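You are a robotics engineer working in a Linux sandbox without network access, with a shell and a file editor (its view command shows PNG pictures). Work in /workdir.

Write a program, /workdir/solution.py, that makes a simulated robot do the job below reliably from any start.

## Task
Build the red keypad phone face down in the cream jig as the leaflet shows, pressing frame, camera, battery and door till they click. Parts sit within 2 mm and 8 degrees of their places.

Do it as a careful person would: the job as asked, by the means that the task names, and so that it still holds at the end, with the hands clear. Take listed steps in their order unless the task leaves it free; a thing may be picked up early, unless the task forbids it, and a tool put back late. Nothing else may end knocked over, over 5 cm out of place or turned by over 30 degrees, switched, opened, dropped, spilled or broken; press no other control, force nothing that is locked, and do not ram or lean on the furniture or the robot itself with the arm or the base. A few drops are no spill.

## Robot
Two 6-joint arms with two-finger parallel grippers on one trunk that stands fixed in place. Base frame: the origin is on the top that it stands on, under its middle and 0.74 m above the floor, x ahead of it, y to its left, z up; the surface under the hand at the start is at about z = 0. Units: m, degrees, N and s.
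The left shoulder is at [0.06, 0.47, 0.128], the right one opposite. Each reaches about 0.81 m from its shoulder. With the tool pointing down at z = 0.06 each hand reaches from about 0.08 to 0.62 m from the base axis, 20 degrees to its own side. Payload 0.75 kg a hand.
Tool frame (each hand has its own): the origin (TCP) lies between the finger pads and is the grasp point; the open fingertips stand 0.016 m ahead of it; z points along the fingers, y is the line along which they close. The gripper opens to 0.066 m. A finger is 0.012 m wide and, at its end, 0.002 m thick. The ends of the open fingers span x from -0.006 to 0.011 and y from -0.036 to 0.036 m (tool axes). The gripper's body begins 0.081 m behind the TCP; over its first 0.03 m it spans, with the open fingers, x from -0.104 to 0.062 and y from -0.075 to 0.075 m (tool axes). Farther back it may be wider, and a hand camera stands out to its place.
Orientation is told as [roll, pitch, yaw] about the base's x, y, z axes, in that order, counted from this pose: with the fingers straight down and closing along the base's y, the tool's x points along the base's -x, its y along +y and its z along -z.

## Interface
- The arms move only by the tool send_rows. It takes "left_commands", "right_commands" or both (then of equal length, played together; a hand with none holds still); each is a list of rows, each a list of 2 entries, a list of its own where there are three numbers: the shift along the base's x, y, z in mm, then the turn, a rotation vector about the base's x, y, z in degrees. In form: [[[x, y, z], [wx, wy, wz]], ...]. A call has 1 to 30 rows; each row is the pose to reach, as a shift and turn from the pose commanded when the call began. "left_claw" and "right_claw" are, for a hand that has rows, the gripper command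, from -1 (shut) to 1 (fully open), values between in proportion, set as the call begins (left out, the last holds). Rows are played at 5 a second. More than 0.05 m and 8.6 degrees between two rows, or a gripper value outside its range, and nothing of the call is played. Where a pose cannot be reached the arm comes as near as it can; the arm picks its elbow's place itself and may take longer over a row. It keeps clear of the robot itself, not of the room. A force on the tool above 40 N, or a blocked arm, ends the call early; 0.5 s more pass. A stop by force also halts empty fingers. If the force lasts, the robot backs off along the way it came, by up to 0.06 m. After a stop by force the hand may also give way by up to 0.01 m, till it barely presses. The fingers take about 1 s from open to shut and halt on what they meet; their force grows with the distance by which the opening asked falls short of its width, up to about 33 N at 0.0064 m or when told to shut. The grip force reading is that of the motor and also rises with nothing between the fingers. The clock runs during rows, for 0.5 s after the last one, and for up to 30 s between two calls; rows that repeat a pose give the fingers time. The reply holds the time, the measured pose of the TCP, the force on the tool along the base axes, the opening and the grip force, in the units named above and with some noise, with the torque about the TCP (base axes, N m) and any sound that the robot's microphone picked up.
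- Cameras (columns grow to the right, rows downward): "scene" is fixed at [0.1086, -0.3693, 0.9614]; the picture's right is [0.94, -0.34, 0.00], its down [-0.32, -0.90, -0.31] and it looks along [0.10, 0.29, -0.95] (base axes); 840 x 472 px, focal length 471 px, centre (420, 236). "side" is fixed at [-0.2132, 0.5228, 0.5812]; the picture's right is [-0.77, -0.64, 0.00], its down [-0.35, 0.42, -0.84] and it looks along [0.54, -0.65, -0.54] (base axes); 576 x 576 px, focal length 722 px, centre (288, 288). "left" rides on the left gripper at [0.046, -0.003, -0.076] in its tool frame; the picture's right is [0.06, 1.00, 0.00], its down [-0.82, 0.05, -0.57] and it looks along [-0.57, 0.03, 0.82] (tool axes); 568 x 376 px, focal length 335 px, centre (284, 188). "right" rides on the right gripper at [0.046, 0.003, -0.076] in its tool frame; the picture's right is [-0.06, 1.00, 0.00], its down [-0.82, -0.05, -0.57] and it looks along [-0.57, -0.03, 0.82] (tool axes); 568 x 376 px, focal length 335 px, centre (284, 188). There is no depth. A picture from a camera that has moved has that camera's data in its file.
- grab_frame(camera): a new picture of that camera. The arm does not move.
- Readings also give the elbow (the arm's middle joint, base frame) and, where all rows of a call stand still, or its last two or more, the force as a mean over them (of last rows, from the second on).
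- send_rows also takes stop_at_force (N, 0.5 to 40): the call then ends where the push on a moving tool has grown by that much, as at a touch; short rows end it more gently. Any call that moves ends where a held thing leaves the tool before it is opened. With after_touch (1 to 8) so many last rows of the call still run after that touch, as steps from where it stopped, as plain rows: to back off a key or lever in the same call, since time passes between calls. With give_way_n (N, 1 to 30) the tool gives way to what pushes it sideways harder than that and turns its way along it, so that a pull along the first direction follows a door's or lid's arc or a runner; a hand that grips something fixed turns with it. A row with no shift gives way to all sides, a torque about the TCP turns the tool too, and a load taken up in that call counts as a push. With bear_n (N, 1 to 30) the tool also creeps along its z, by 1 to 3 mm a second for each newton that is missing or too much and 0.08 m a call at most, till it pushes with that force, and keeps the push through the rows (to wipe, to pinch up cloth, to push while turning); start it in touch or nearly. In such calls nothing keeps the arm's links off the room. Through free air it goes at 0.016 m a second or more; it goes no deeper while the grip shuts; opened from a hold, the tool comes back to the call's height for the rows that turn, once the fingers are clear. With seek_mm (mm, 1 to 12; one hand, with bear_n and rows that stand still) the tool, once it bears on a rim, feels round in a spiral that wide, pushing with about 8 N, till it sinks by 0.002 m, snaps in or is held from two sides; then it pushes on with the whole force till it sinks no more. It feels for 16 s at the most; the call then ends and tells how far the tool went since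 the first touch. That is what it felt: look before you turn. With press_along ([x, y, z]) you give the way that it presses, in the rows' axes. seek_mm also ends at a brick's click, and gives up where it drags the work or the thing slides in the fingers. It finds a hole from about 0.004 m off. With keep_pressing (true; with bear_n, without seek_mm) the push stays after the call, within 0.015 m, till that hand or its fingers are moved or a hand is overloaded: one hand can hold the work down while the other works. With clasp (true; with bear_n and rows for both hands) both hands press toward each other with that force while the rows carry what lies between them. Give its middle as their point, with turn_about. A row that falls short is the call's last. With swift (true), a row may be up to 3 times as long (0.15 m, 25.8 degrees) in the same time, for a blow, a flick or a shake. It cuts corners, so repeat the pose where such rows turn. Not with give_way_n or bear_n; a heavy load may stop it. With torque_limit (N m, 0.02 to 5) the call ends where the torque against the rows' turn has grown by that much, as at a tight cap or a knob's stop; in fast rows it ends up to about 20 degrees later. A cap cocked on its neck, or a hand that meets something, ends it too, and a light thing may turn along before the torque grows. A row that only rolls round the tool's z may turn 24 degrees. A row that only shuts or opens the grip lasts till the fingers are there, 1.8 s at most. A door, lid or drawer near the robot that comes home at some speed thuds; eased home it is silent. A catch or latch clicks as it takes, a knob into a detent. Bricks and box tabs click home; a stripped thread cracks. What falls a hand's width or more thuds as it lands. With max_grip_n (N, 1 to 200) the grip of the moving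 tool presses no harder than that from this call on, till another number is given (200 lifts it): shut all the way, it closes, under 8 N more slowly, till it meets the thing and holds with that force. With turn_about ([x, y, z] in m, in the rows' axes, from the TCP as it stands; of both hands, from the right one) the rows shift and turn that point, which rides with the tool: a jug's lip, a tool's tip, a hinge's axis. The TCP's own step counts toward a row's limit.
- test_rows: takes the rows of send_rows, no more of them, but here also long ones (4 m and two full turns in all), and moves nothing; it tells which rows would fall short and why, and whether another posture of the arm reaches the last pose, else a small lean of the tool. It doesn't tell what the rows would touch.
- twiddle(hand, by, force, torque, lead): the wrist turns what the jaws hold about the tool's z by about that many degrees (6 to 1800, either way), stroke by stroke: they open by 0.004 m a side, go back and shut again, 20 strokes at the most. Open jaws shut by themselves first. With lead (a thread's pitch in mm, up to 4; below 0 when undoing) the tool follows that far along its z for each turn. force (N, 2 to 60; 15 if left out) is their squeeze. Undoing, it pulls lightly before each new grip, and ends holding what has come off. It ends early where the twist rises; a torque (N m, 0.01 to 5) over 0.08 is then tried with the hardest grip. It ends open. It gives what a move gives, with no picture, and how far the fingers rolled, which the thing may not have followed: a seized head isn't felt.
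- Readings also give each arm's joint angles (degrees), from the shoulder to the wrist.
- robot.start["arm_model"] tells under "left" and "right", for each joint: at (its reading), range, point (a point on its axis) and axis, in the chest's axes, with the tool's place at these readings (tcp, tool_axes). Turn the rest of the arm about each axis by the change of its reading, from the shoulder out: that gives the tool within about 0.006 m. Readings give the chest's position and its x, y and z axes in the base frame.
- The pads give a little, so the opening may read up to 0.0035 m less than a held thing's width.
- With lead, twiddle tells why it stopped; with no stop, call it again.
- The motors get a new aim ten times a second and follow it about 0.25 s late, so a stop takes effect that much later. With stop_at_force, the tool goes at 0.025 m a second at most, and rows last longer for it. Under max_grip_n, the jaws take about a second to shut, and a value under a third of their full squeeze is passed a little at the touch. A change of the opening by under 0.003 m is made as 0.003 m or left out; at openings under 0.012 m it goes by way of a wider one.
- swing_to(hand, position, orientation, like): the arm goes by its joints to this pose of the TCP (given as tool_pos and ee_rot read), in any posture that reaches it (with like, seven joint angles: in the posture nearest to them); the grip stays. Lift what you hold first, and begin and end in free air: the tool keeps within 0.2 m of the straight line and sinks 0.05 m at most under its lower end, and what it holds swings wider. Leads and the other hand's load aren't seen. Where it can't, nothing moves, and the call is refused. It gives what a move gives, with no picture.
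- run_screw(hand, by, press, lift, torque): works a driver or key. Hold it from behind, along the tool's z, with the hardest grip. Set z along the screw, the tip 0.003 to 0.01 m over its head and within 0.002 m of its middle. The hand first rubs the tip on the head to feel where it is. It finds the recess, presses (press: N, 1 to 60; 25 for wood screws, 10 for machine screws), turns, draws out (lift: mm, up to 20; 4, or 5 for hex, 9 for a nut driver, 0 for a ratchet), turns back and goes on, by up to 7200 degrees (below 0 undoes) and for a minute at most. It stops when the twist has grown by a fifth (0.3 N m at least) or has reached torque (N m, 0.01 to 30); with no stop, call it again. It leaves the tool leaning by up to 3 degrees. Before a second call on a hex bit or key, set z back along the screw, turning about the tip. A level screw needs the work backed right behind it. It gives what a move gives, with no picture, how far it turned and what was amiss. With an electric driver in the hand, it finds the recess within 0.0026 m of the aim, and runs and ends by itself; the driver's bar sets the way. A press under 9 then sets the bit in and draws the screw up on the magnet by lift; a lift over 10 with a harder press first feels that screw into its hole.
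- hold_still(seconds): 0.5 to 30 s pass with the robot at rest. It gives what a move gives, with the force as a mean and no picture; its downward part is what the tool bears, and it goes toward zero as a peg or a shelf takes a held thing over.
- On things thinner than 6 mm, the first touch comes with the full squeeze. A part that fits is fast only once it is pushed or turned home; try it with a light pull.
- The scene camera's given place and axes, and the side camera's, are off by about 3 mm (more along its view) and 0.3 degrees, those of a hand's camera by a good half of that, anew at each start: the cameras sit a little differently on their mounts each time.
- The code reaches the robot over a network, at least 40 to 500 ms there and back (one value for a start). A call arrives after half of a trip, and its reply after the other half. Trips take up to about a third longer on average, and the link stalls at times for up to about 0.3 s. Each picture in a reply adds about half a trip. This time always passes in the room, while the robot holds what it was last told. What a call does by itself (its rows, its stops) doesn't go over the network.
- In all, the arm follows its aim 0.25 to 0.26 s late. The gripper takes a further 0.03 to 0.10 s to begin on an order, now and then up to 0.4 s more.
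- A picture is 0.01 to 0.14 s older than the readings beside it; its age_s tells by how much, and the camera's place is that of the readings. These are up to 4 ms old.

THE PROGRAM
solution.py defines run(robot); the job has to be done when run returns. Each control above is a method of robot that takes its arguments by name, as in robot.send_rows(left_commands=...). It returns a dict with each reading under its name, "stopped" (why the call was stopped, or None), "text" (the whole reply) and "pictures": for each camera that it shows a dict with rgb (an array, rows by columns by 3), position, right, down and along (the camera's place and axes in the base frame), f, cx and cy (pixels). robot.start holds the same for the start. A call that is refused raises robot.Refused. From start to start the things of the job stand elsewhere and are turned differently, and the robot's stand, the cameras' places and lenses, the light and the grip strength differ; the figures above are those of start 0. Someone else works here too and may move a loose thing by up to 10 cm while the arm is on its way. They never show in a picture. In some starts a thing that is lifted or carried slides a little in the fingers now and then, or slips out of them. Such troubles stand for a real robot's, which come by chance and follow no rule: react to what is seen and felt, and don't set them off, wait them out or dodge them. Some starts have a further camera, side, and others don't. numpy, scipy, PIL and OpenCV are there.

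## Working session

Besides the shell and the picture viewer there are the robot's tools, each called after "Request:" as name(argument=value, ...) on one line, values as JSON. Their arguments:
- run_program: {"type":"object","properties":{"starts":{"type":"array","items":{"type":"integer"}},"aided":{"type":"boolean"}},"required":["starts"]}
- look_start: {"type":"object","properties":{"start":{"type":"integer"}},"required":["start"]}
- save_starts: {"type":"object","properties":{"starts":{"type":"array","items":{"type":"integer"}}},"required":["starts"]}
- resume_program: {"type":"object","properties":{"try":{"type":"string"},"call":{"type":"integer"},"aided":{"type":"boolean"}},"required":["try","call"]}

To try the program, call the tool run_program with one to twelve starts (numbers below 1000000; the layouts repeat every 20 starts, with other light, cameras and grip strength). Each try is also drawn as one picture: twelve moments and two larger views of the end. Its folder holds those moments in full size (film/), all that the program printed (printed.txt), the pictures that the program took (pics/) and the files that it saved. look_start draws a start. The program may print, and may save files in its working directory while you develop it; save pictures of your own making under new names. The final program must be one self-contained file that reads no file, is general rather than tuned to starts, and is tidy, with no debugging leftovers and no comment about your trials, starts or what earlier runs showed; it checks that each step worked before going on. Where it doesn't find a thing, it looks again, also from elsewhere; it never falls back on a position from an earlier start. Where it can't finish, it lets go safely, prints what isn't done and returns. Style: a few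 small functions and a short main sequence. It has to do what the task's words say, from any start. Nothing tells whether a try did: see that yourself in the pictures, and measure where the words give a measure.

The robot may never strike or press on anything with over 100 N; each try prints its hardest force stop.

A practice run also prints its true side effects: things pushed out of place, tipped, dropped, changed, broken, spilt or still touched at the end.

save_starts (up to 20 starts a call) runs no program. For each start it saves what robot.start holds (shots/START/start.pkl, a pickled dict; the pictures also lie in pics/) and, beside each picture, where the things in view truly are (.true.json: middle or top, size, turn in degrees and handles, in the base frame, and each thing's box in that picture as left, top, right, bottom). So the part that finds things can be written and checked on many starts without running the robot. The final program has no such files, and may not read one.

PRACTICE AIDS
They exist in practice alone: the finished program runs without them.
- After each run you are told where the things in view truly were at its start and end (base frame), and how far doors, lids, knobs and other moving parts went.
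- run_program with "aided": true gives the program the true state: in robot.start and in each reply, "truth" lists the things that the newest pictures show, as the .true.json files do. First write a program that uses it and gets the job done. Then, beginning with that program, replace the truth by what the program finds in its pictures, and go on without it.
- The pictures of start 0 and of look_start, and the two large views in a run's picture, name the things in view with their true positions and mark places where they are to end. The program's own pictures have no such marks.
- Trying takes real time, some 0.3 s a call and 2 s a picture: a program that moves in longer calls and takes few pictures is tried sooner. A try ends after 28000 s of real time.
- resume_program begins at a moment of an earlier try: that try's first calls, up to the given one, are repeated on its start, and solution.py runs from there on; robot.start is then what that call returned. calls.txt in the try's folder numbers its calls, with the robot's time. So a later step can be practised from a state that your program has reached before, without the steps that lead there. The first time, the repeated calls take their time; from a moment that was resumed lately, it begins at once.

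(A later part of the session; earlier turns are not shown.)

View /workdir/runs/070_start341/film.png

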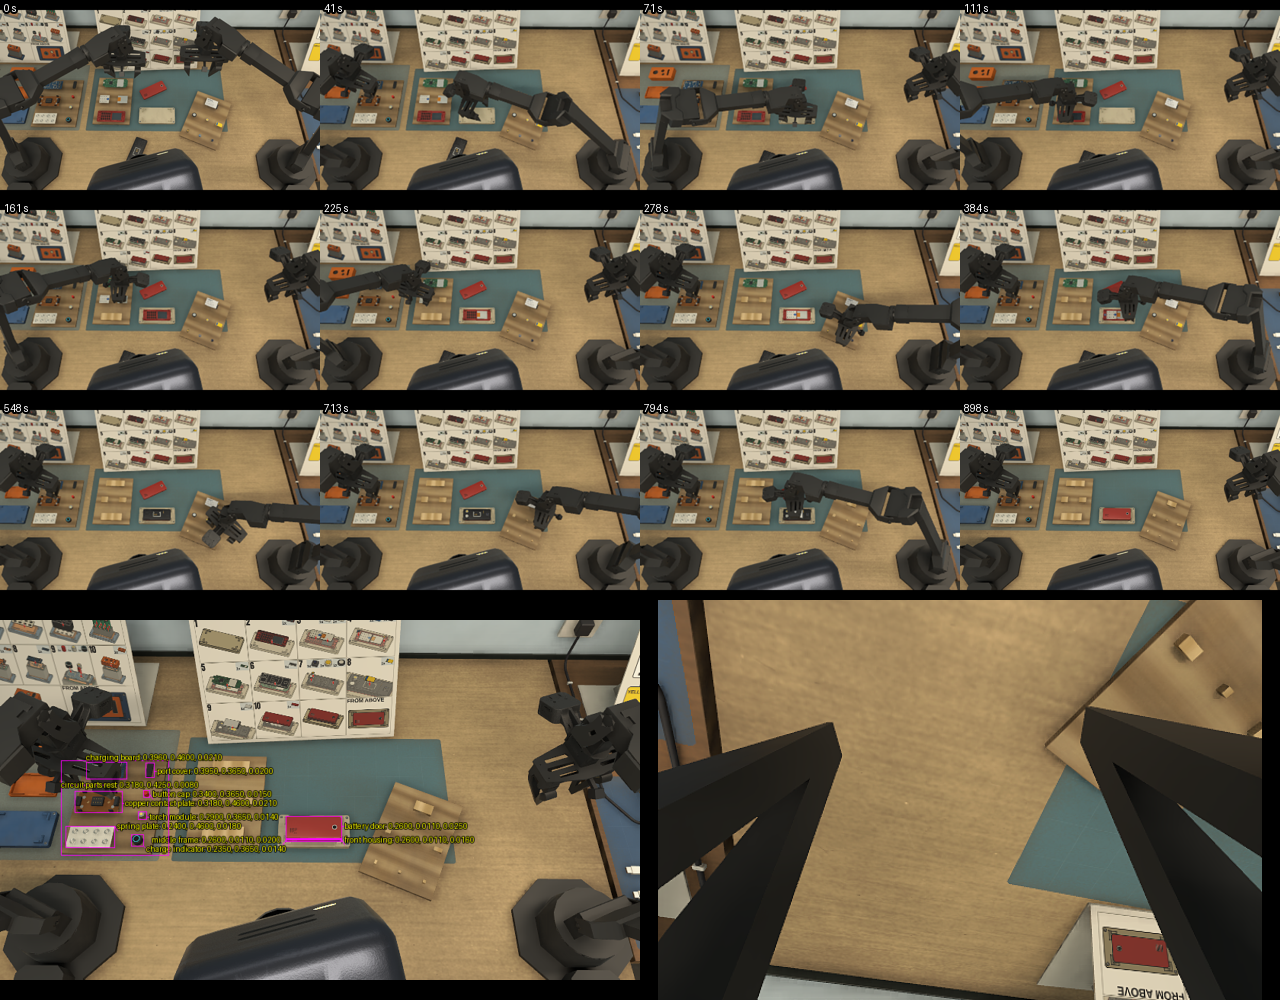

